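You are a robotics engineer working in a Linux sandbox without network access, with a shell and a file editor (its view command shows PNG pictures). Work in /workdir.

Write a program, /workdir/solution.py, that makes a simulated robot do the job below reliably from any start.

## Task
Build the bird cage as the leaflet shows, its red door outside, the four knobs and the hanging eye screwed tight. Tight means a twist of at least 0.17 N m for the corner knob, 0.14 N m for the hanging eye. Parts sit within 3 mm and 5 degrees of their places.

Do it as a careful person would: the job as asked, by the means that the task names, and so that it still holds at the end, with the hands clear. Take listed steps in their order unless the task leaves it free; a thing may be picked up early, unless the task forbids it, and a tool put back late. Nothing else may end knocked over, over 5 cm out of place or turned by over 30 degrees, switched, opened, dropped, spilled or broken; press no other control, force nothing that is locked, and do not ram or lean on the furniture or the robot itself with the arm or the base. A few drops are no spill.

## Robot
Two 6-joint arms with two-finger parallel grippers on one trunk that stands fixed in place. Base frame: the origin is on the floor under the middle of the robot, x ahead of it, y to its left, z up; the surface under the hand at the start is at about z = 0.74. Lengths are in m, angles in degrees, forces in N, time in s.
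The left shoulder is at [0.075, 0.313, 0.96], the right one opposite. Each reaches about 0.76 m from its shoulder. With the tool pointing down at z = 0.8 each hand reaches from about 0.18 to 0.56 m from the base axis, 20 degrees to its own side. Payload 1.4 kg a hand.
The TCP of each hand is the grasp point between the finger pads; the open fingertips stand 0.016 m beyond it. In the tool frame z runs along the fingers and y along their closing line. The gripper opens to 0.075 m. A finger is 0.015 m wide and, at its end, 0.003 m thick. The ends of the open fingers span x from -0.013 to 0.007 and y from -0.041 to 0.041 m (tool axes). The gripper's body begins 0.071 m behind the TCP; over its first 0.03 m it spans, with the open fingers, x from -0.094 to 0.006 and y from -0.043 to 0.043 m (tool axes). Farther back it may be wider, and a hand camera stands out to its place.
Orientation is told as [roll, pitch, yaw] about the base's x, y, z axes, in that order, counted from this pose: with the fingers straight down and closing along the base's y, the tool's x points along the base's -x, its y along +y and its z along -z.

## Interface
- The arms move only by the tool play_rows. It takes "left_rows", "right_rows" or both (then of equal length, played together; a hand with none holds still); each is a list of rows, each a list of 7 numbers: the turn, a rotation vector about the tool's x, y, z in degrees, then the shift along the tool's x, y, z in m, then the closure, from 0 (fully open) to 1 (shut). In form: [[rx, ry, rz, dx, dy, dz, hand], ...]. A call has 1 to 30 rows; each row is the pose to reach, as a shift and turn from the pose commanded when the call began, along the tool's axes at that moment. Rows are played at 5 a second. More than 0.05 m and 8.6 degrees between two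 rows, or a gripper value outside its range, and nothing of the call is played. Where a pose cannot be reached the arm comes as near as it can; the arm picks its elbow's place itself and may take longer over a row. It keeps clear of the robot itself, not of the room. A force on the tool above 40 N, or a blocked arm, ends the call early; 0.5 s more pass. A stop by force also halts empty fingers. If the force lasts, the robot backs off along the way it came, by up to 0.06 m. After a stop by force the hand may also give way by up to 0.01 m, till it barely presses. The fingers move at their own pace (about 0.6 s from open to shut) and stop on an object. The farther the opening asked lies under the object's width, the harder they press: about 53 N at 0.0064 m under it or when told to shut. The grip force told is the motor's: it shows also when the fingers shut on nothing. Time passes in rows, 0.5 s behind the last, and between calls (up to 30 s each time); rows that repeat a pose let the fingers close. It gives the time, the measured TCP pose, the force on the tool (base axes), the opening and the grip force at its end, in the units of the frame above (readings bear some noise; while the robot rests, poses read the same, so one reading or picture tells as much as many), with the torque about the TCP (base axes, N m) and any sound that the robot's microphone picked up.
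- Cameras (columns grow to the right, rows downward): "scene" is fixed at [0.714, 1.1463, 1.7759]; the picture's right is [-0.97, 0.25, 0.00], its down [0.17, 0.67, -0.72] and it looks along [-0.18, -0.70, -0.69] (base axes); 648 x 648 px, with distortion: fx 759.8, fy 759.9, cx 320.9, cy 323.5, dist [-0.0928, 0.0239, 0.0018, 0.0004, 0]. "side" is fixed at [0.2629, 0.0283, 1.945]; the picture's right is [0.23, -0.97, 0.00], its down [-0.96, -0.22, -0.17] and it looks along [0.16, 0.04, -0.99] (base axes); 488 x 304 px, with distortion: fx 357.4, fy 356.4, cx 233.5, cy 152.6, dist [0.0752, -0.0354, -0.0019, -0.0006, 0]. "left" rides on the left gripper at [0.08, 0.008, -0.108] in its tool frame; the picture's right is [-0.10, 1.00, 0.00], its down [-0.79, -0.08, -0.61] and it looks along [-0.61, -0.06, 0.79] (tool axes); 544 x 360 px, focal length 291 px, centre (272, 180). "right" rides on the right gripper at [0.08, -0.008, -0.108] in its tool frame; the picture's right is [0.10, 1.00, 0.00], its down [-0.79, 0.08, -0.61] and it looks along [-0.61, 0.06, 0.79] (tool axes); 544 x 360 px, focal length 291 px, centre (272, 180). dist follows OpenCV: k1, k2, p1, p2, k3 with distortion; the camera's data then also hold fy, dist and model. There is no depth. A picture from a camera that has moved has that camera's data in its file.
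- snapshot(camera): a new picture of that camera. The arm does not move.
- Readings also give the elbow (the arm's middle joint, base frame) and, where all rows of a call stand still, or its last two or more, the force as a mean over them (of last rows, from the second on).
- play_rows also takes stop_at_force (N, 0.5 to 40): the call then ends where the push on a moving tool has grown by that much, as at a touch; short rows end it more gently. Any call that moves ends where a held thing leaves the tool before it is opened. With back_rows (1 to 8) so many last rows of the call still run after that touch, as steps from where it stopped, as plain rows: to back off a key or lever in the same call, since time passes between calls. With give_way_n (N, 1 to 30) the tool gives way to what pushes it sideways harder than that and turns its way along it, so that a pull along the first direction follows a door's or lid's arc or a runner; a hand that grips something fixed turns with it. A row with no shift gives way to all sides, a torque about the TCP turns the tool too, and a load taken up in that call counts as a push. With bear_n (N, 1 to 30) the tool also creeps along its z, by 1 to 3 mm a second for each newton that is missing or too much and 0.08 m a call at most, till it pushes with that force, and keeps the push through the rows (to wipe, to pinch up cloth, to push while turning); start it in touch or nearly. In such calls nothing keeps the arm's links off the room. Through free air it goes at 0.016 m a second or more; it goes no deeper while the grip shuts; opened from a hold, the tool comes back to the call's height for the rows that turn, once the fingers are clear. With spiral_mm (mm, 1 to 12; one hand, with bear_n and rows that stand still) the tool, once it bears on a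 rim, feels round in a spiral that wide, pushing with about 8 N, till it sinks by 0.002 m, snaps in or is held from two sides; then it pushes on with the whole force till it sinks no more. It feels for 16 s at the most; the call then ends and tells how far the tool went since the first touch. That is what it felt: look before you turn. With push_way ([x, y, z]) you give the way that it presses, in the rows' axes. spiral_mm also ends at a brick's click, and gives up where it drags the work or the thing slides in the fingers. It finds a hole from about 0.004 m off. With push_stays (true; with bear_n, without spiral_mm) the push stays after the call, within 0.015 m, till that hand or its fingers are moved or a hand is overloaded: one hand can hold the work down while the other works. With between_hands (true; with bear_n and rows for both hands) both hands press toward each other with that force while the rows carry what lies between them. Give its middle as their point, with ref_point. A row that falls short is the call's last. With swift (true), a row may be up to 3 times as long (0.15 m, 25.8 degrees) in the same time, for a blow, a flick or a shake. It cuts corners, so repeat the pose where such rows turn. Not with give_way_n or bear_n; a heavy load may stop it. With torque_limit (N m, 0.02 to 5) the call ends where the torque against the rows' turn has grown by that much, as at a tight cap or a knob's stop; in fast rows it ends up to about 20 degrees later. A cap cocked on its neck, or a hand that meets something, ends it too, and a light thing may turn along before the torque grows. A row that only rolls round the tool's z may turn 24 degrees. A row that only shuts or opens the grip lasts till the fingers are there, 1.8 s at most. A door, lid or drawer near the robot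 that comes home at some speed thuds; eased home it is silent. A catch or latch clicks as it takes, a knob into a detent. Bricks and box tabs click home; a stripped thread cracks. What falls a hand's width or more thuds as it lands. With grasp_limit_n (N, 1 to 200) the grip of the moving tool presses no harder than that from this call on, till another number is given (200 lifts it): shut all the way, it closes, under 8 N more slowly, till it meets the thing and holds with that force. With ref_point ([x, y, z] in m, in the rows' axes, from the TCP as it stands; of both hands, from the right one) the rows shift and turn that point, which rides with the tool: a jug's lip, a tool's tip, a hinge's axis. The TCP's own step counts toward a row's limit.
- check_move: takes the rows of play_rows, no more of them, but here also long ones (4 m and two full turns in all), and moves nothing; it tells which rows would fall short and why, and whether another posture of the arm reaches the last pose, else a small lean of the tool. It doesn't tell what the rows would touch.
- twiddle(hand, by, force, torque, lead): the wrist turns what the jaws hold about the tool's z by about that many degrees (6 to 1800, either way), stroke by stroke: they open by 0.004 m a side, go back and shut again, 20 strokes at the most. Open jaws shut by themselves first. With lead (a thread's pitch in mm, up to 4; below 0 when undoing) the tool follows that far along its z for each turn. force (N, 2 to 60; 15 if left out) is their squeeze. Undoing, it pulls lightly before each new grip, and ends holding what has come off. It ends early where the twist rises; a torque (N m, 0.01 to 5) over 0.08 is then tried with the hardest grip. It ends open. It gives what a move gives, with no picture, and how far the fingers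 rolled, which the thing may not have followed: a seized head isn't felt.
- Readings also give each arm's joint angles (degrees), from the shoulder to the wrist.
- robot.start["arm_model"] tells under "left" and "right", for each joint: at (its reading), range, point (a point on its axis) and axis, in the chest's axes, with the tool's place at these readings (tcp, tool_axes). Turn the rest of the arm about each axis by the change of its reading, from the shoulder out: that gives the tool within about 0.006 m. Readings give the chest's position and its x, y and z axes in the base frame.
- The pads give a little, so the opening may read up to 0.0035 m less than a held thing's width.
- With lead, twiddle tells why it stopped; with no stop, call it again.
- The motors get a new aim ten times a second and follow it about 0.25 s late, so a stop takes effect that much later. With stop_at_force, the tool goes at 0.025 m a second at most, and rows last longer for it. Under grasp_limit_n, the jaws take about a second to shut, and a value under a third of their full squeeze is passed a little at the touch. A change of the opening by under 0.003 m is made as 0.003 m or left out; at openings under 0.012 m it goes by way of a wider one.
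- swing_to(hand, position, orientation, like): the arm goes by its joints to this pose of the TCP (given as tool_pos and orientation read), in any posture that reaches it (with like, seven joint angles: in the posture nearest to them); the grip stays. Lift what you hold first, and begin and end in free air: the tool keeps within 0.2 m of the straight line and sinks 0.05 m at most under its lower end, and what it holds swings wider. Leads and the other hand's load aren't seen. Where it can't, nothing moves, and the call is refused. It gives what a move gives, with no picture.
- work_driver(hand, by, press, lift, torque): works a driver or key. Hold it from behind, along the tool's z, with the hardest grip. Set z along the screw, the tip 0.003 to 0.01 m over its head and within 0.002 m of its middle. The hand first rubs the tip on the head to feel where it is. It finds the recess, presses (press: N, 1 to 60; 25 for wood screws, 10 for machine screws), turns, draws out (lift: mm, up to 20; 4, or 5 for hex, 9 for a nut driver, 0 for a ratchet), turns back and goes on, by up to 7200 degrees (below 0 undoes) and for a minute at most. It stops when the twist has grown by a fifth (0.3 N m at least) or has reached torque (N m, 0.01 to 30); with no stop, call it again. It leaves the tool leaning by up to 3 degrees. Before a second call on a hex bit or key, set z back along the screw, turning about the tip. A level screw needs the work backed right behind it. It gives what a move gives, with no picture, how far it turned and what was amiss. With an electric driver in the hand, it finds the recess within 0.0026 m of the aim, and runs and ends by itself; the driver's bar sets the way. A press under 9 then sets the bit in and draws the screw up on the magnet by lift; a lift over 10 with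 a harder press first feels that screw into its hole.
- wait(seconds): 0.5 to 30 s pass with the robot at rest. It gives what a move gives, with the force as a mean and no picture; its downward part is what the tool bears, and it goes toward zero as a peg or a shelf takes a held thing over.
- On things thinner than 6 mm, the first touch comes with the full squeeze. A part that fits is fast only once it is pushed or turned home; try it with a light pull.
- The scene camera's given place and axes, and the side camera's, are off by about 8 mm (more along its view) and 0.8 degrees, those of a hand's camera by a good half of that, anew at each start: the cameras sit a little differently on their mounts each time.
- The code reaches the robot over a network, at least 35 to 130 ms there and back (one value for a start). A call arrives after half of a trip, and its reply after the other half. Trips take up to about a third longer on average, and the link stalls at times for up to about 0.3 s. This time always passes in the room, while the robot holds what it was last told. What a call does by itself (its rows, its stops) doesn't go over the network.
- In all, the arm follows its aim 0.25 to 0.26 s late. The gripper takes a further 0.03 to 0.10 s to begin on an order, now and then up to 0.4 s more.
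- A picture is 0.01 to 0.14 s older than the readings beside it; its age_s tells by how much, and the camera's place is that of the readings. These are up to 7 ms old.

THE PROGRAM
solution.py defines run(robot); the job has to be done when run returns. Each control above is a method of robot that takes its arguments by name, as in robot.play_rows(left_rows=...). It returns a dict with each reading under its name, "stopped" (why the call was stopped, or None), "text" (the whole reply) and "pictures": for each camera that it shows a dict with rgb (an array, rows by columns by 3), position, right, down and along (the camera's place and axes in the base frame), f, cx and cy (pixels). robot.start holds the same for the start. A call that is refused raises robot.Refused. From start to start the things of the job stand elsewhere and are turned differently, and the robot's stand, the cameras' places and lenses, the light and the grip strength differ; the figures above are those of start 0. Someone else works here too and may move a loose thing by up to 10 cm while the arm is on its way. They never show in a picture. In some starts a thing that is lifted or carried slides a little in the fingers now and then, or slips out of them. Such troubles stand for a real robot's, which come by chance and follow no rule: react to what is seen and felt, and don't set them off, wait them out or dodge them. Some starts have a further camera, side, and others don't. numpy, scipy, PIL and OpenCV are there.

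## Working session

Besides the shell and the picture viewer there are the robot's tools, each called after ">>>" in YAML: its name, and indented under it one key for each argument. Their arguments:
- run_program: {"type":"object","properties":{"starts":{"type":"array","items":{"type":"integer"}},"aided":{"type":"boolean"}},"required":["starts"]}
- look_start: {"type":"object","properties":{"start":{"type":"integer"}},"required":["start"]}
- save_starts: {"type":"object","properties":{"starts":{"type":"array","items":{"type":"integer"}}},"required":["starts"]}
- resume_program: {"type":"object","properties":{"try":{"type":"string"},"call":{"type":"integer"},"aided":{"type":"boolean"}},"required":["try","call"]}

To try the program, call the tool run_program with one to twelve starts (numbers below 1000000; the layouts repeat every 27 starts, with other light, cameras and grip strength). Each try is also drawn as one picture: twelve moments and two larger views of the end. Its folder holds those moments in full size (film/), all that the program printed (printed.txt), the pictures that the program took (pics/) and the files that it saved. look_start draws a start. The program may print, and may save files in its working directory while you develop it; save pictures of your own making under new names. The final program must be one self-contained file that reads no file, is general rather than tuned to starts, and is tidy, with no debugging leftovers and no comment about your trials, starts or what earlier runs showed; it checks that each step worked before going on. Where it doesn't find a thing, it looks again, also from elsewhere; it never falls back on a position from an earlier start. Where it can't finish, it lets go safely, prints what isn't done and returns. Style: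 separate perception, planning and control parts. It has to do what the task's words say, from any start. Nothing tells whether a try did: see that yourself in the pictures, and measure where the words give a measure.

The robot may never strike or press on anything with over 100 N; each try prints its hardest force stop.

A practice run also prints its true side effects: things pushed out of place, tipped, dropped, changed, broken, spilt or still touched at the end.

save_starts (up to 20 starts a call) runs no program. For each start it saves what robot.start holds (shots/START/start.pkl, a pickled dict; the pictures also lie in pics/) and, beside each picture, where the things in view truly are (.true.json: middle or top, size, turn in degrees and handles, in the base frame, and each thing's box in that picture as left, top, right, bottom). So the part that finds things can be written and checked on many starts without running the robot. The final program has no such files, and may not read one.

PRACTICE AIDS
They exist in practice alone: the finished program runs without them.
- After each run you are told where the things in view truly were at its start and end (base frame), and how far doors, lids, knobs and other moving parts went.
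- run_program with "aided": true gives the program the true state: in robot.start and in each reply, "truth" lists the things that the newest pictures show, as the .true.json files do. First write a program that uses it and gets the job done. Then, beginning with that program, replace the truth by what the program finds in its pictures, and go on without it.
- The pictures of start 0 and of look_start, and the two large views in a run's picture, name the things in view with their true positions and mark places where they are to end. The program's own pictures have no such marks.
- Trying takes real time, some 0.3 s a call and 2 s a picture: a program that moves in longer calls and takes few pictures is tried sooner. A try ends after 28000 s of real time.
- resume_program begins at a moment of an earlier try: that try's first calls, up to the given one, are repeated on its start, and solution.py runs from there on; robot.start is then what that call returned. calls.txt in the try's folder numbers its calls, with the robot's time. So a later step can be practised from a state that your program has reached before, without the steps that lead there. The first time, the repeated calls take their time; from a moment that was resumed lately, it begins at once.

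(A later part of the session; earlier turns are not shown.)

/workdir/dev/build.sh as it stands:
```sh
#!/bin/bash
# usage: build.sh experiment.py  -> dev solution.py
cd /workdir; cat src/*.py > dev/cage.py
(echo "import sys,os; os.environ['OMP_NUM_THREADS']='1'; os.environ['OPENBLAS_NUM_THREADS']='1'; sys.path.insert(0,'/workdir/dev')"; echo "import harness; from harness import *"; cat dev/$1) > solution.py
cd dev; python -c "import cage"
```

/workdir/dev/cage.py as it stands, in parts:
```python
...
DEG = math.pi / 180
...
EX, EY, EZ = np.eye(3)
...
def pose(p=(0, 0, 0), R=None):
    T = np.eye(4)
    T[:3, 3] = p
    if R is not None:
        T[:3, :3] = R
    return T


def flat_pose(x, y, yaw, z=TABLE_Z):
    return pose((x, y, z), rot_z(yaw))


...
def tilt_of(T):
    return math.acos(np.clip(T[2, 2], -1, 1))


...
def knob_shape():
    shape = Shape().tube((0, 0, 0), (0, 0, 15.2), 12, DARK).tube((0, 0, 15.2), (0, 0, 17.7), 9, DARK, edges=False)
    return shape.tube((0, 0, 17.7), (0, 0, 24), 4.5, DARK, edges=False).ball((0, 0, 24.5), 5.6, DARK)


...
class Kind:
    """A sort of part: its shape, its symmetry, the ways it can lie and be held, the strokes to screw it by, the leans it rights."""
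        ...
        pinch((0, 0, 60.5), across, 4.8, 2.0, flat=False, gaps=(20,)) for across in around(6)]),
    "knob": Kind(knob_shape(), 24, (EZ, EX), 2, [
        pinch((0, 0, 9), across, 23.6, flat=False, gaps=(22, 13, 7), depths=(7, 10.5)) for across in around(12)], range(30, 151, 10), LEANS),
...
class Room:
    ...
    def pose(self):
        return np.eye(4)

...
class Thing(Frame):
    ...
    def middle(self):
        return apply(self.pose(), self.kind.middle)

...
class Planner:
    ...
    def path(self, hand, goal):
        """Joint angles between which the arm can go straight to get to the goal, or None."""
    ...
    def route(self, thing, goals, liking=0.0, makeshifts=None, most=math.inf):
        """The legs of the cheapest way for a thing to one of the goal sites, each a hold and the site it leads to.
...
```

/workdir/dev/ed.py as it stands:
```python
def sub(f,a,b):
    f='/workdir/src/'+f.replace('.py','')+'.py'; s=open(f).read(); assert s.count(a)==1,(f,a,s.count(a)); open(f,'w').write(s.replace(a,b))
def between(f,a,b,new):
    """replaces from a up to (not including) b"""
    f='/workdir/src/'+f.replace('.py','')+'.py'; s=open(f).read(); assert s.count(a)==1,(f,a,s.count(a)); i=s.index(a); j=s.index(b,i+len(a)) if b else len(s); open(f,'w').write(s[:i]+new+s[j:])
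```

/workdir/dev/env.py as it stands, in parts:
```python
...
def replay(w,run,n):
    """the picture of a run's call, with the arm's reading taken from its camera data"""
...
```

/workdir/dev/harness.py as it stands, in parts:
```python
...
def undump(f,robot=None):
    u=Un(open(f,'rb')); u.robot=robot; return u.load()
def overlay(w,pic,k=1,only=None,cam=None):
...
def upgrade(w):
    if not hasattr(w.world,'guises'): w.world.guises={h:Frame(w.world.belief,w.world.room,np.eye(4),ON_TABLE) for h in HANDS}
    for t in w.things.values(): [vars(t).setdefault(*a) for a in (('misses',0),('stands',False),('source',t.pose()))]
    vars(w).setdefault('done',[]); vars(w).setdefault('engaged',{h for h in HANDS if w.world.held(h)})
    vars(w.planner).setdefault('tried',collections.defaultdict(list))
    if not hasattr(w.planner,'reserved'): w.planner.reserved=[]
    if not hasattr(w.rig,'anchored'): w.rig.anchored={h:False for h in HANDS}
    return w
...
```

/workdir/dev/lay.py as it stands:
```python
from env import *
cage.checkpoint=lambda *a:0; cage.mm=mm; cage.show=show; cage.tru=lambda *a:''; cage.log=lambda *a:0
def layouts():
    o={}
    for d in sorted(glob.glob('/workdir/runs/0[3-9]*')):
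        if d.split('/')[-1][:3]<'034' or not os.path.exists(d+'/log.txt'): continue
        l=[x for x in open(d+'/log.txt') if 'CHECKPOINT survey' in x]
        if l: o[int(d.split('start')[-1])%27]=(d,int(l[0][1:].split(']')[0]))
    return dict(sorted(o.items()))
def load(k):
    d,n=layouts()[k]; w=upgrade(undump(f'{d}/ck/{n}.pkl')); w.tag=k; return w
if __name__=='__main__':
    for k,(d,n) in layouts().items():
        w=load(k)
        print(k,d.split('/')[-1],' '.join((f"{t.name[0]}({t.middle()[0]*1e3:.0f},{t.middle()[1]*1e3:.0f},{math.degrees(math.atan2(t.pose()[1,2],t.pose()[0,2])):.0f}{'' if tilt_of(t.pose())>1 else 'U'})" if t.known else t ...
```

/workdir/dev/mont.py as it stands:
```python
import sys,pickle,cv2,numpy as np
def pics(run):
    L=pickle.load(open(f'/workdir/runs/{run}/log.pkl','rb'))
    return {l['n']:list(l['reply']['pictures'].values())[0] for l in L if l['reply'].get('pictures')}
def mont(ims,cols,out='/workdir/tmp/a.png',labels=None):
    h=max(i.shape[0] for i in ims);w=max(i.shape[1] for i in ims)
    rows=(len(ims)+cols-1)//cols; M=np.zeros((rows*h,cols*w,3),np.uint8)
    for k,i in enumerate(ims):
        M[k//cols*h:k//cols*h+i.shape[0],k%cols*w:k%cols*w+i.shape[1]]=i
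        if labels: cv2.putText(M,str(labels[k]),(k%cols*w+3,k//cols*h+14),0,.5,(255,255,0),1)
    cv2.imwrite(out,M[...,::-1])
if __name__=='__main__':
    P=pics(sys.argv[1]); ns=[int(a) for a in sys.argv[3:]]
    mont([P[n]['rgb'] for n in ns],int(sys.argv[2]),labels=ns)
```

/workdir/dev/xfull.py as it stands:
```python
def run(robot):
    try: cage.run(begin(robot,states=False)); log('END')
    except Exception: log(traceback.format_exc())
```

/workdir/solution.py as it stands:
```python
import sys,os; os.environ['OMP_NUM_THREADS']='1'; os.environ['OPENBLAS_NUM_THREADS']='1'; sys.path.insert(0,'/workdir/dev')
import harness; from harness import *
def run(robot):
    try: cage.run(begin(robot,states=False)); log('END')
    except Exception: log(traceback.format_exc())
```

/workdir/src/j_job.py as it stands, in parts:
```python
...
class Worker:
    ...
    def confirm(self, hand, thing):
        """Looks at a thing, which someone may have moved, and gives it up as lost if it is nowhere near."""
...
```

```bash
cd /workdir/runs; awk '/^\[232\] CHECK/,/^\[252\] CHECK/' 044_start123/log.txt | sed 's/ \(rack\|table\|leaflet\|long\|short[12]\|post[1-4]\|perch[12]\|doorway\):[0-9.]*//g' | cut -c1-130; awk '/^\[792\] CHECK/,/^\[896\] CHECK/' 044_start123/log.txt | grep -v "   see\|poor\|align" | cut -c1-150
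```

```text
[232] CHECKPOINT base 706s 1124r 230c 305M 266m
[232] route knob 2 12.2 l[0,0,9]p39>table l[0,0,9]p30>table
[233] MOVED base [388.  -4. 838.] 70.0 0 from estimate 3
    see 235 left tray:0.46 base:0.50 roof:0.54 cup2:0.66 knob1:0.48 knob3:0.63 eye:0.53 knob2:0.19
    see 235 left knob2:0.20
[235]    retry 1 knob 2 0.19 0.2
[235]    score knob 2 3.6 [549. -20. 752.] 90
    see 235 left knob2:0.32
[235]    retry 1 knob 2 0.19 0.32
[235] TROUBLE the knob 2 is not as it was thought to be
    see 240 scene base:0.55 tray:0.49
[240] route knob 2 3.6 r[0,0,9]p34>table
    see 244 right base:0.53 tray:0.30 roof:0.66 knob1:0.65 knob2:0.16
    see 244 right knob2:0.18
[244]    retry 1 knob 2 0.16 0.18
[244]    score knob 2 2.6 [547.  -8. 752.] 90
    see 244 right knob2:0.33
[244]    retry 1 knob 2 0.16 0.33
[244] TROUBLE the knob 2 is not as it was thought to be
    see 247 scene base:0.54 tray:0.50
[247] route knob 2 18 NONE
[247] route knob 2 7.5 r[-2,4,14]p35>table
    see 250 right roof:0.47 knob1:0.52 tray:0.52 base:0.74 knob2:0.23
    see 250 right knob2:0.26
[250]    retry 1 knob 2 0.23 0.26
[250]    score knob 2 3.3 [548.  -4. 752.] 90
    see 250 right knob2:0.49
[250]    retry 1 knob 2 0.23 0.49
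[250] TROUBLE the knob 2 is not as it was thought to be
    see 252 scene base:0.54 tray:0.50
[252] CHECKPOINT tray 813s 1250r 282c 305M 233m
[792] CHECKPOINT roof 1969s 1994r 378c 381M 269m
[792] route knob 4 inf NONE
[792] TROUBLE there is no way to bring the knob 4 to its place
[796] route knob 4 18 NONE
[796] route knob 4 7.8 l[-6,-3,3]p53>table
[799]    retry 1 knob 4 0.21 0.38
[801]    retry 1 knob 4 0.24 0.33
[801]    retry 1 knob 4 0.24 0
[803] at [-0.7 -1.0 -0.9 | 0.3 -0.0 -0.1] -23.9
[804] TROUBLE the left hand missed the knob 4
[820]    score knob 4 10.7 [553. 309. 755.] 0
[820] found knob 4 [552.83 309.41 755.05] [542.67 300.09 751.05] 0
[820] route knob 4 3.1 l[0,0,9]p45>seat
[824]    retry 1 knob 4 0.17 0.19
[824]    score knob 4 2.9 [556. 318. 752.] 90
[824]    retry 1 knob 4 0.17 0.26
[824] TROUBLE the knob 4 is not where it was
[842]    score knob 4 12.8 [557. 311. 752.] 90
[842] found knob 4 [556.74 310.85 752.  ] [555.12 306.51 752.67] 90
[842] route knob 4 inf NONE
[842] TROUBLE there is no way to bring the knob 4 to its place
[843] route knob 4 18 NONE
[843] route knob 4 7.8 l[-9,-2,8]p21>table
[846]    retry 1 knob 4 0.31 0.31
[846]    score knob 4 3.7 [552. 306. 752.] 90
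[846]    retry 1 knob 4 0.31 0.32
[846] TROUBLE the knob 4 is not as it was thought to be
[848] route knob 4 inf NONE
[848] TROUBLE there is no way to bring the knob 4 to its place
[849] route knob 4 18 NONE
[849] route knob 4 8.0 l[-3,0,15]p21>table
[853]    retry 1 knob 4 0.23 0.21
[853]    score knob 4 2.4 [555. 313. 752.] 90
[853]    retry 1 knob 4 0.23 0.19
[855]    retry 1 knob 4 0.15 0.18
[855]    score knob 4 3.0 [555. 309. 752.] 90
[855]    retry 1 knob 4 0.15 0.22
[855] TROUBLE the knob 4 is not where it was
[872]    score knob 4 10.1 [550. 306. 755.] 0
[872] found knob 4 [550.3  306.47 755.05] [552.26 303.26 752.04] 0
[872] route knob 4 4.6 l[0,0,9]p15>seat
[877]    retry 1 knob 4 0.17 0.17
[877]    score knob 4 4.3 [556. 311. 752.] 90
[877]    retry 1 knob 4 0.17 0.37
[877] TROUBLE the knob 4 is not as it was thought to be
[879] route knob 4 inf NONE
[879] TROUBLE there is no way to bring the knob 4 to its place
[880] route knob 4 18 NONE
[880] route knob 4 9.2 l[-5,-7,9]p16>table
[883]    retry 1 knob 4 0.26 0.29
[883]    score knob 4 3.2 [545. 307. 752.] 90
[883]    retry 1 knob 4 0.26 0.29
[885]    retry 1 knob 4 0.26 0.3
[885]    score knob 4 3.6 [545. 308. 752.] 90
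[885]    retry 1 knob 4 0.26 0.29
[887] at [0.4 0.1 -0.8 | -0.0 0.0 -0.1] -2.6
[890]     left 0.55 TRUTH?
[890] hold [0.2 1.6 -1.1 | 3.5 1.8 11.3]
[892]     left 0.41 TRUTH?
[892] hold [-0.0 0.5 -0.4 | 1.0 3.0 2.9]
[896] CHECKPOINT knob 4 2318s 2215r 468c 440M 212m
```

```bash
cd /workdir/dev; cat ov.py; python - <<'E'
import cv2,glob,numpy as np
ims=[]
for n in (235,244,250,824,846,853,877,885):
    f=glob.glob(f'/workdir/runs/044_start123/ov/{n:04d}_*.jpg')[0]; im=cv2.imread(f)
    ims.append(cv2.resize(im[40:240,172:372],None,fx=2,fy=2,interpolation=cv2.INTER_CUBIC))
cv2.imwrite('/workdir/tmp/a.png',np.vstack([np.hstack(ims[:4]),np.hstack(ims[4:])]))
E
```

```text
import sys,glob,cv2,numpy as np
# usage: ov.py run n1 n2 ... [cCOLS] [sSCALE]
run=glob.glob(f'/workdir/runs/{sys.argv[1]}*')[0]; cols=2; sc=1; ims=[]
for a in sys.argv[2:]:
    if a[0]=='c': cols=int(a[1:]); continue
    if a[0]=='s': sc=float(a[1:]); continue
    crop=None
    if ':' in a: a,c=a.split(':'); crop=[int(v) for v in c.split(',')]
    raw=a[0]=='r'; a=a.lstrip('r')
    for f in sorted(glob.glob(f'{run}/ov/{int(a):04d}_*'+('.png' if raw else '.jpg'))):
        im=cv2.imread(f)
        if raw: im=(255*(im/255.)**.6).astype("uint8")
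        if crop: im=im[crop[1]:crop[3],crop[0]:crop[2]]
        elif im.shape[0]==360: im=im[:290]
        im=cv2.resize(im,None,fx=sc,fy=sc,interpolation=cv2.INTER_CUBIC); cv2.putText(im,f.split('/')[-1][:-4],(3,12),0,.45,(0,0,255),1); ims.append(im)
h=max(i.shape[0] for i in ims); w=max(i.shape[1] for i in ims); cols=min(cols,len(ims)); rows=-(-len(ims)//cols)
o=np.zeros((rows*h,cols*w,3),'uint8')
for k,i in enumerate(ims): o[k//cols*h:k//cols*h+i.shape[0],k%cols*w:k%cols*w+i.shape[1]]=i
cv2.imwrite('/workdir/tmp/a.png',o)
```

View /workdir/tmp/a.png

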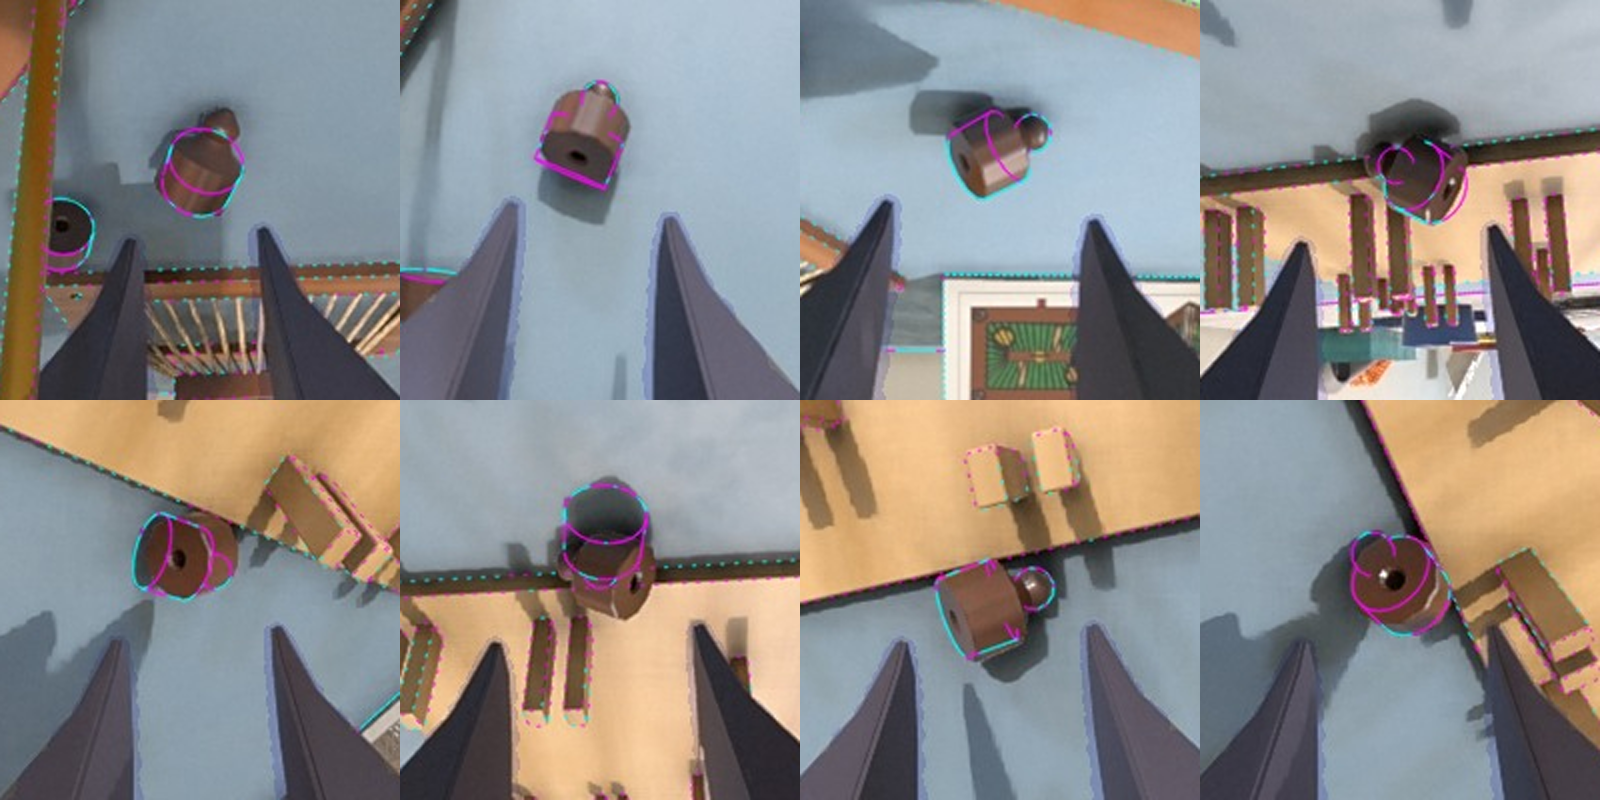

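```bash
cd /workdir/runs; for r in 04[0-4]*; do awk '/CHECKPOINT survey/{exit} /score (knob|eye|cup|door )/{print}' $r/log.txt; done | sed 's/\[ */[/g' | awk '{print $3, $NF}' | sort | uniq -c; echo; for r in 04[0-4]*; do awk '/CHECKPOINT survey/{f=1} f&&/score (knob|eye|cup|door )/{print}' $r/log.txt; done | awk '{print $3, $NF}' | sort | uniq -c
```

```text
     88 cup 0
     43 door 69
      1 door 90
     44 eye 101
      1 knob 0
    175 knob 90

      1 cup 0
     25 door 69
      5 door 90
      2 eye 101
     14 knob 0
     45 knob 90awk: fatal: cannot open file `042_start108/log.txt' for reading: No such file or directory
awk: fatal: cannot open file `042_start108/log.txt' for reading: No such file or directory
```

```bash
cd /workdir/dev; cat > e.py <<'E'
from ed import *
sub('e_kit','Kind(knob_shape(), 24, (EZ, EX), 2, [','Kind(knob_shape(), 24, (EZ, EX, (1, 0, -0.59)), 2, [')
E
python e.py; cat resurvey.py; cat > t.py <<'E'
from env import *
cage.log=lambda *a:print(*a) if 'score' in a[0] or 'retry' in a[0] else 0; cage.mm=mm; cage.show=show; cage.tru=lambda *a:''
ims=[]
for ck,n,name in ((232,235,'knob 2'),(244,244,'knob 2'),(250,250,'knob 2'),(824,824,'knob 4'),(846,846,'knob 4'),(855,853,'knob 4'),(877,877,'knob 4'),(879,885,'knob 4')):
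  f=f'/workdir/runs/044_start123/ck/T{ck}.pkl'
  w=upgrade(undump(f if os.path.exists(f) else f.replace('/T','/')))
  k=w.things[name]; k.known=True
  pic=replay(w,'044_start123',n); w.rig.snapshot=lambda c:pic; w.rig.rest=lambda:None
  try: w.confirm(pic.name,k)
  except Trouble as e: print(e)
  print(n,k.middle()*1000,tilt_of(k.pose())/DEG,pic.supports.get(k))
  ims.append(overlay(w.world,pic,2,[name])[80:480,344:744,::-1])
cv2.imwrite('/workdir/tmp/a.png',np.vstack([np.hstack(ims[:4]),np.hstack(ims[4:])]))
E
python t.py
```

```text
"""replays the pictures of recorded surveys: resurvey.py mode seed run..."""
from env import *
import env
cage.checkpoint=lambda *a:0; cage.mm=mm; cage.show=show; cage.tru=lambda *a:''
OUT=[]; cage.log=lambda *a:OUT.append(a)
class Done(Exception): pass
class Stub: pass
def pics(d):
    calls=[(int(l[1:].split()[0]),l.split("'")[3]) for l in open(d+'/trace.txt') if l[0]=='#' and ' snapshot ' in l]
    end=next(int(l[1:].split(']')[0]) for l in open(d+'/log.txt') if 'score cup' in l or 'score door' in l)
    fs=sorted((f for f in glob.glob(d+'/pics/*.png') if not f.split('/')[-1].startswith('000')),key=lambda f:int(f.split('/')[-1].split('_')[0]))
    return [(n,c,f) for (n,c),f in zip(calls,fs) if n<=end]
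def data(f): j=json.load(open(f[:-4]+'.json')); j['rgb']=cv2.imread(f)[...,::-1].copy(); return j
def reading(h,j): k=Kinematics(h); return k.inverse(Picture(j).given@inv(k.mount))
class Re(Builder):
    def __init__(s,d,seed):
        s.world=World(); s.world.rng=np.random.default_rng(seed); s.planner,s.finder=Planner(s.world),Finder(s.world); s.things,s.tools=s.world.things,s.world.tools
        s.engaged=set(); s.calibrate=lambda h:0; s.list=pics(d); s.fixed=[c for n,c,f in s.list[:2] if c not in HANDS]; s.rig=s; s.cur={c:f for n,c,f in s.list[:2]}; s.res={h:[] for h in HANDS}
        s.start={'pictures':{h:data(f'{d}/pics/000_{h}.png') for h in HANDS}}
        for h in HANDS: s.tools[h].read(reading(h,s.start['pictures'][h]),.075)
    def anchor(s,h): pass
    def rest(s): pass
    def snapshot(s,c): return s.world.take(c,data(s.cur[c]))
    def go_home(s,h): t=s.tools[h]; t.read(t.readings_at(home(t.arm)),.075)
    def peer(s,h,*a):
        while True:
            e=next((x for x in s.list if x[1]==h),None)
            if not e: return None
            s.list.remove(e); q=reading(h,data(e[2]))
            if np.abs(q-s.tools[h].reading).max()>.02: break
        s.tools[h].read(q,.075,[q]); s.cur[h]=e[2]; p=s.look(h); s.res[h].append(np.mean([v for t,v in p.supports.items() if t.name!='leaflet'] or [0])); return p
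    def tour(s,*a): Builder.tour(s,*a); raise Done
if __name__=='__main__':
    if sys.argv[1]=='0': Finder.align=lambda s,p:0
    for run in sys.argv[3:]:
      for d in sorted(glob.glob(f'/workdir/runs/{run}*')):
        t0=time.time(); OUT.clear(); w=Re(d,int(sys.argv[2]))
        try: w.survey(w.start)
        except Done: pass
        print(d[-11:],f'{time.time()-t0:.0f}s',*[h[0]+' '+' '.join(f'{v*100:.0f}' for v in r) for h,r in w.res.items()],'poor',sum(a[0]=='   poor' and a[1] for a in OUT),(w.tools['right'].errors[0]/DEG).round(1),flush=True)
        if len(sys.argv)==4 and d.endswith(run[-2:]): [print(*a) for a in OUT]
   retry 1 knob 2 0.19 0.2
   score knob 2 5.8 [546.  -3. 750.] 121
   retry 1 knob 2 0.19 0.61
235 [546.01  -2.3  752.07] 119.28033609258813 0.6094340277913518
   retry 1 knob 2 0.32 0.29
   score knob 2 5.0 [548.  -4. 750.] 121
   retry 1 knob 2 0.32 0.6
244 [548.08  -4.23 750.44] 122.3448374645105 0.5996816719855722
250 [549.47  -4.15 750.24] 100.450234725446 0.49865567531425875
   retry 1 knob 4 0.17 0.19
   score knob 4 3.7 [555. 311. 750.] 121
   retry 1 knob 4 0.17 0.37
824 [555.22 309.35 750.76] 123.78531812505933 0.37241695167685374
   retry 1 knob 4 0.31 0.31
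   score knob 4 4.9 [555. 311. 750.] 121
   retry 1 knob 4 0.31 0.46
846 [555.78 309.56 751.31] 123.23831126983943 0.4625150565803992
   retry 1 knob 4 0.23 0.21
   score knob 4 2.7 [556. 306. 750.] 121
   retry 1 knob 4 0.23 0.17
853 [551.9  302.75 752.11] 87.96005309373868 0.23259228495150547
877 [556.16 310.58 752.52] 95.61091558301474 0.3661370342352619
   retry 1 knob 4 0.26 0.3
   score knob 4 4.5 [554. 312. 750.] 121
   retry 1 knob 4 0.26 0.41
885 [555.36 311.65 751.55] 119.5761308645842 0.4062572265365424
```

View /workdir/tmp/a.png

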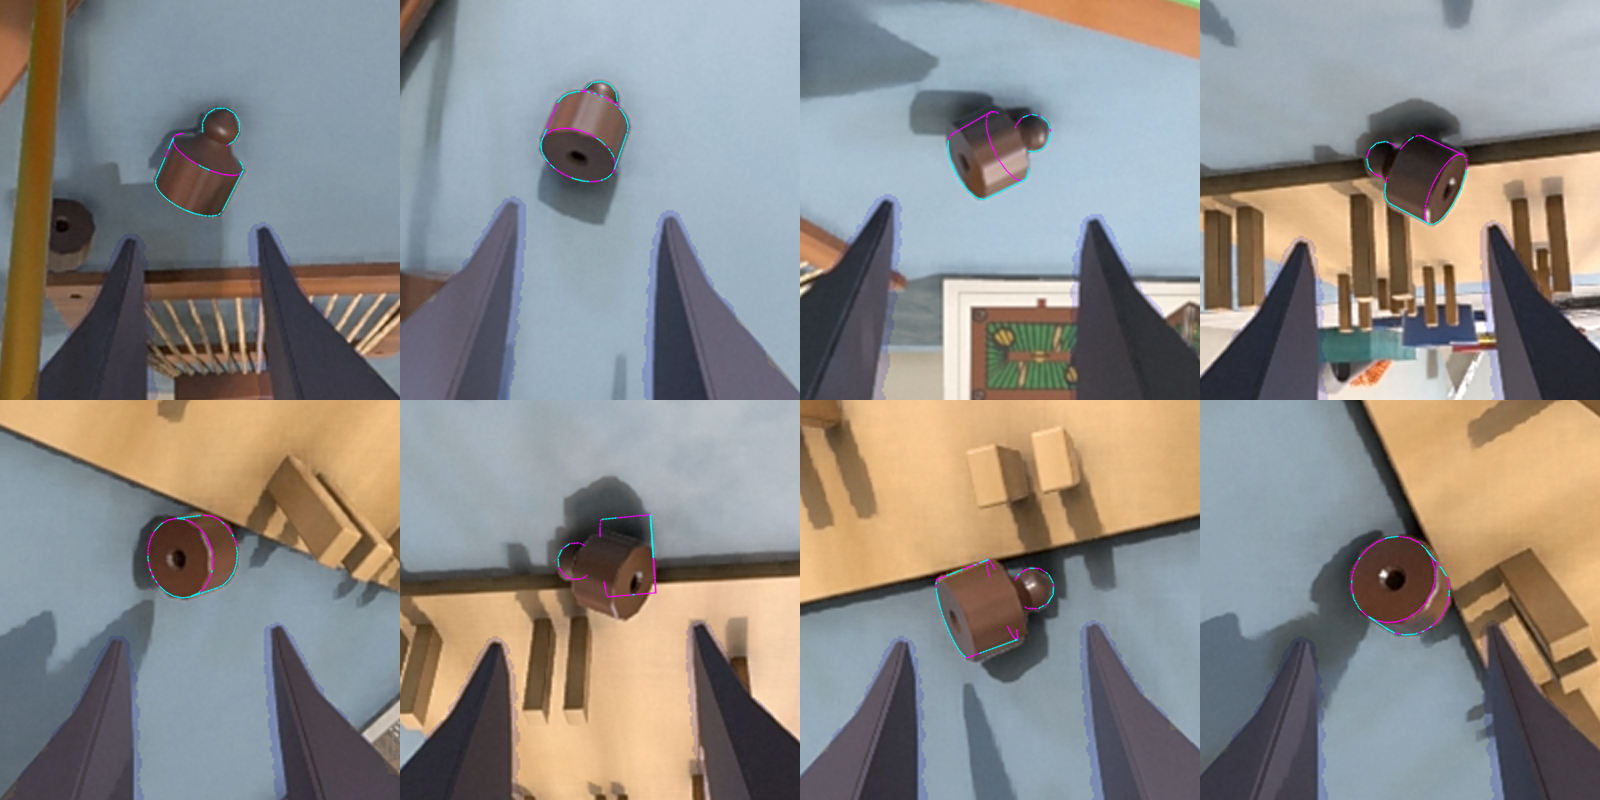

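```bash
cd /workdir/dev; cat > t.py <<'E'
from env import *
cage.log=lambda *a:print('   ',*a) if a[0] in('route','shove') else 0; cage.mm=mm; cage.show=show; cage.tru=lambda *a:''
w=upgrade(undump('/workdir/runs/044_start123/ck/792.pkl')); k=w.things['knob 4']
class Ok(Exception): pass
def bring(thing,goals,liking=0,**t): w.planner.route(thing,goals,liking,**t); raise Ok
w.bring=bring
rng=np.random.default_rng(0)
for x,y in ((.555,.311),(.5,-.3),(.6,-.2),(.35,-.3),(.3,.35),(.62,-.35),(.45,-.45)):
  k.local=flat_pose(x,y,rng.uniform(0,6.3))@k.kind.rests[2]; print(x,y); t=time.time()
  for f in (w.build_in,w.put_aside):
    try: f(k)
    except Ok: break
    except NoWay: pass
  print('   ',round(time.time()-t))
E
python t.py
```

```text
0.555 0.311
    route knob 4 10.3 l[0,0,9]p45>table l[0,0,9]p90>seat
    3
0.5 -0.3
    route knob 4 5.5 r[0,0,9]p30>table r[0,0,9]p75>seat
    3
0.6 -0.2
    route knob 4 5.7 r[0,0,9]p0>table r[0,0,9]p45>seat
    3
0.35 -0.3
    route knob 4 7.3 r[0,0,9]p30>table r[0,0,9]p75>seat
    3
0.3 0.35
    route knob 4 3.7 l[0,0,9]p90>seat
    0
0.62 -0.35
    route knob 4 8.5 r[0,0,9]p15>table r[0,0,9]p45>seat
    3
0.45 -0.45
    route knob 4 inf NONE
    route knob 4 18 NONE
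    route knob 4 inf NONE
    route knob 4 inf NONE
    7
```

```bash
cd /workdir/runs; grep -l "eye does not go in" 04[34]*/log.txt; grep -c "tray does not go in" 04[34]*/log.txt | grep -v ":0"; for r in 044_start112 044_start113 044_start118 044_start132; do echo $r; awk '/route eye.*seat/{f=1} f' $r/log.txt | grep -v "   see\|poor\|views\|doubt\|TRUTH\|align\|retry" | awk '/strokes/{exit} {print}' | cut -c1-70 | awk '/hover/{next} {print}' | head -24; done
```

```text
044_start112/log.txt
044_start113/log.txt
044_start132/log.txt
044_start124/log.txt:6
044_start112
[1105] route eye 13.0 r[0,0,5]p87>air l[0,0,28]p90>seat
[1112] at [0.0 -0.8 -0.7 | 0.1 0.1 -0.1] -2.0
[1114] hold [-0.1 0.1 -0.3 | 0.1 -0.0 0.1]
[1119] hold [-0.0 0.0 0.0 | 0.1 -0.1 0.1]
[1125] at [1.2 1.4 0.7 | 0.0 0.7 -0.3] -0.2
[1130] hold [-0.1 -0.1 -1.5 | 1.2 2.8 -0.8]
[1130] CHECKPOINT over 2987s 2843r 268c 363M 237m
[1133] top [-0.1 -4.0 33.6 | -4.0 -0.0 -1.4] [-0.06  0.03 -0.08 -1.1  
[1140] down [-0.2 0.4 8.5 | 0.6 -0.3 0.3]
[1145] down [0.7 1.8 10.2 | 0.9 -0.7 0.5]
[1152] down [0.5 0.2 9.5 | 0.9 -0.7 0.3]
[1159] down [-0.1 2.0 10.0 | 1.0 -0.7 0.6]
[1164] down [-1.5 0.7 8.4 | 0.7 -0.7 0.3]
[1169] down [1.1 -0.4 9.5 | 1.1 -0.8 0.4]
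[1178] down [-0.8 2.2 9.4 | 0.8 -0.5 0.5]
[1187] down [-1.2 -0.6 8.5 | 0.8 -0.5 0.1]
[1196] down [2.6 1.4 10.0 | 0.9 -0.8 0.2]
[1198] TROUBLE the eye does not go in
[1202] route eye 0.3 l[0,0,28]p92>seat
[1204] hold [0.1 0.0 -0.1 | -0.1 0.3 0.1]
[1204] CHECKPOINT over 3108s 2958r 282c 363M 237m
[1207] top [-0.2 -2.0 35.0 | -0.9 0.7 0.1] [-0.13 -0.   -0.22 -0.7  -0
[1212] down [0.8 0.7 9.4 | 0.8 -0.7 -0.1]
[1217] down [-1.1 -0.4 4.6 | -0.1 -0.3 0.1]
044_start113
[1097] route eye 12.0 r[0,0,5]p98>air l[0,0,28]p75>seat
[1104] at [-0.3 -1.4 -0.9 | -0.1 -0.1 -0.4] -1.9
[1106] hold [-0.3 0.0 0.1 | -0.6 2.4 -0.5]
[1109] hold [-0.2 -0.2 0.3 | 0.2 1.2 0.1]
[1115] at [1.8 -0.3 -0.9 | -0.5 0.4 -0.2] -0.5
[1120] hold [1.0 0.1 -0.6 | -1.2 3.4 0.5]
[1120] CHECKPOINT over 2951s 2713r 241c 342M 245m
[1122] top [-0.4 -2.1 35.4 | -2.9 2.1 1.5] [-0.09 -0.14  0.26 -1.02 -0
[1129] down [0.1 -0.6 7.8 | 0.7 -0.0 -0.3]
[1136] down [0.8 0.2 8.6 | 0.8 -0.0 -0.1]
[1145] down [-0.2 -0.3 8.0 | 0.6 0.0 0.1]
[1156] down [0.7 0.5 9.2 | 0.5 -0.1 0.2]
[1165] down [-1.3 0.1 8.0 | 0.4 -0.2 -0.1]
[1174] down [1.9 0.7 9.4 | 0.9 -0.2 -0.0]
[1185] down [-0.2 3.4 9.5 | 1.1 -0.2 -0.0]
[1194] down [-0.3 -0.9 8.4 | 0.8 -0.1 0.1]
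[1203] down [2.4 2.0 9.5 | 0.9 -0.2 -0.2]
[1207] TROUBLE the eye does not go in
[1211] route eye 0.1 l[0,0,28]p79>seat
[1213] hold [-0.1 -0.0 0.2 | 0.0 -0.0 -0.0]
[1213] CHECKPOINT over 3086s 2854r 261c 355M 245m
[1218] top [0.7 -1.1 36.7 | -0.5 0.2 -0.0] [-0.05 -0.16  0.11 -0.84 -0
[1223] down [-0.4 1.7 9.4 | 0.7 0.1 -0.1]
[1228] down [-0.2 2.3 9.3 | 0.8 -0.4 0.2]
044_start118
[1150] route eye 4.8 r[0,0,5]p90>seat
[1157] at [-0.0 -3.6 -0.0 | 0.1 -0.1 -3.5] -0.6
[1159] hold [-2.1 -0.3 -0.9 | 1.2 4.4 -2.9]
[1162] hold [0.0 0.0 0.0 | 0.0 0.0 0.0]
[1162] TROUBLE the eye has turned in the fingers
[1164] route eye inf NONE
[1164] TROUBLE there is no way to bring the eye to its place
[1166] route eye 7.9 r[0,0,5]p17>table
[1169] hold [-0.9 -0.0 -0.2 | -2.5 4.3 0.8]
[1173] CHECKPOINT eye 3190s 2980r 277c 374M 240m
[1173] route eye 5.5 r[0,0,5]p90>seat
[1180] at [-0.4 -1.2 -1.0 | -0.0 -0.1 -0.1] -1.4
[1182] hold [-0.8 0.2 -0.3 | -3.8 2.3 2.8]
[1185] hold [-0.2 0.0 0.3 | -0.8 -0.3 0.0]
[1185] CHECKPOINT over 3216s 2995r 277c 374M 240m
[1188] top [2.2 0.3 35.4 | 0.5 -1.7 2.1] [ 0.26  0.18 -0.31 -0.34  0.6
[1193] down [0.2 0.1 4.4 | -0.1 -0.0 -0.2]
[1196] bottom [0.0 -0.1 4.7 | 0.0 -0.0 -0.2] [-1.9, 0.7, 2.7]
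[1202]   judge [array([1.58, 0.73])]
044_start132
[1185] route eye 4.4 r[0,0,5]p60>seat
[1192] at [-3.3 1.2 -0.4 | -0.1 -0.3 0.1] -2.4
[1194] hold [0.1 0.2 0.5 | 0.1 -1.1 -1.4]
[1198] hold [0.3 -0.0 -0.4 | -0.3 0.4 0.2]
[1198] CHECKPOINT over 3108s 2916r 269c 339M 230m
[1203] top [-3.1 -2.3 39.3 | -1.3 0.1 0.0] [-0.02 -0.56  0.85 -0.64  0
[1208] down [-0.2 0.8 11.5 | 0.9 0.8 -0.4]
[1213] down [-1.1 -0.5 11.6 | 1.2 0.9 -0.2]
[1220] down [-0.2 -0.4 11.8 | 1.1 0.7 -0.1]
[1227] down [-0.2 1.4 12.0 | 1.6 1.1 -0.4]
[1232] down [-0.6 0.5 11.9 | 1.2 1.1 -0.3]
[1237] down [0.8 -0.5 11.8 | 1.3 0.9 -0.1]
[1246] down [0.2 2.4 12.5 | 1.6 0.7 -0.3]
[1255] down [-1.2 -0.3 12.0 | 1.1 0.8 -0.3]
[1264] down [2.1 1.5 12.7 | 1.5 0.8 -0.2]
[1268] TROUBLE the eye does not go in
[1272] route eye 15.7 r[0,0,5]p62>air l[0,0,28]p45>seat
[1276] hold [-0.3 0.1 0.4 | -0.2 0.2 -0.3]
[1282] at [0.2 -1.8 1.1 | 0.2 0.1 0.0] -1.5
[1288] hold [-0.8 -0.3 1.5 | 0.4 -1.7 -0.4]
[1288] CHECKPOINT over 3274s 3080r 284c 339M 176m
[1293] top [-1.8 2.9 36.3 | 1.1 -1.1 3.6] [ 0.27 -0.33 -0.16  0.04  0.
[1298] down [0.3 0.2 3.9 | 0.3 -0.1 0.1]
[1301] bottom [-0.6 1.2 3.8 | 0.6 0.2 -0.4] [1.9, -2.4, 0.0]
```

```bash
cd /workdir/dev; ./build.sh xfull.py; timeout 300 python fake.py 13 2>&1 | tail -4 | cut -c1-200; free -m | head -2
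```

```text
13 188s l90 r140 r130 l140 l90 | [0.41 0.  ];(rough);k1 7.2 rp52>T;(rough);(rough);(rough);(rough);k4 7.7 lp56>T;(rough);door 12.7 lp10>T;c1.3;Bl[10  7 15]p45 r[-10  -7  15]p60 up35;(rough);k2 9.9 lp5
               total        used        free      shared  buff/cache   available
Mem:            3984         407        3338          13         533        3577
```

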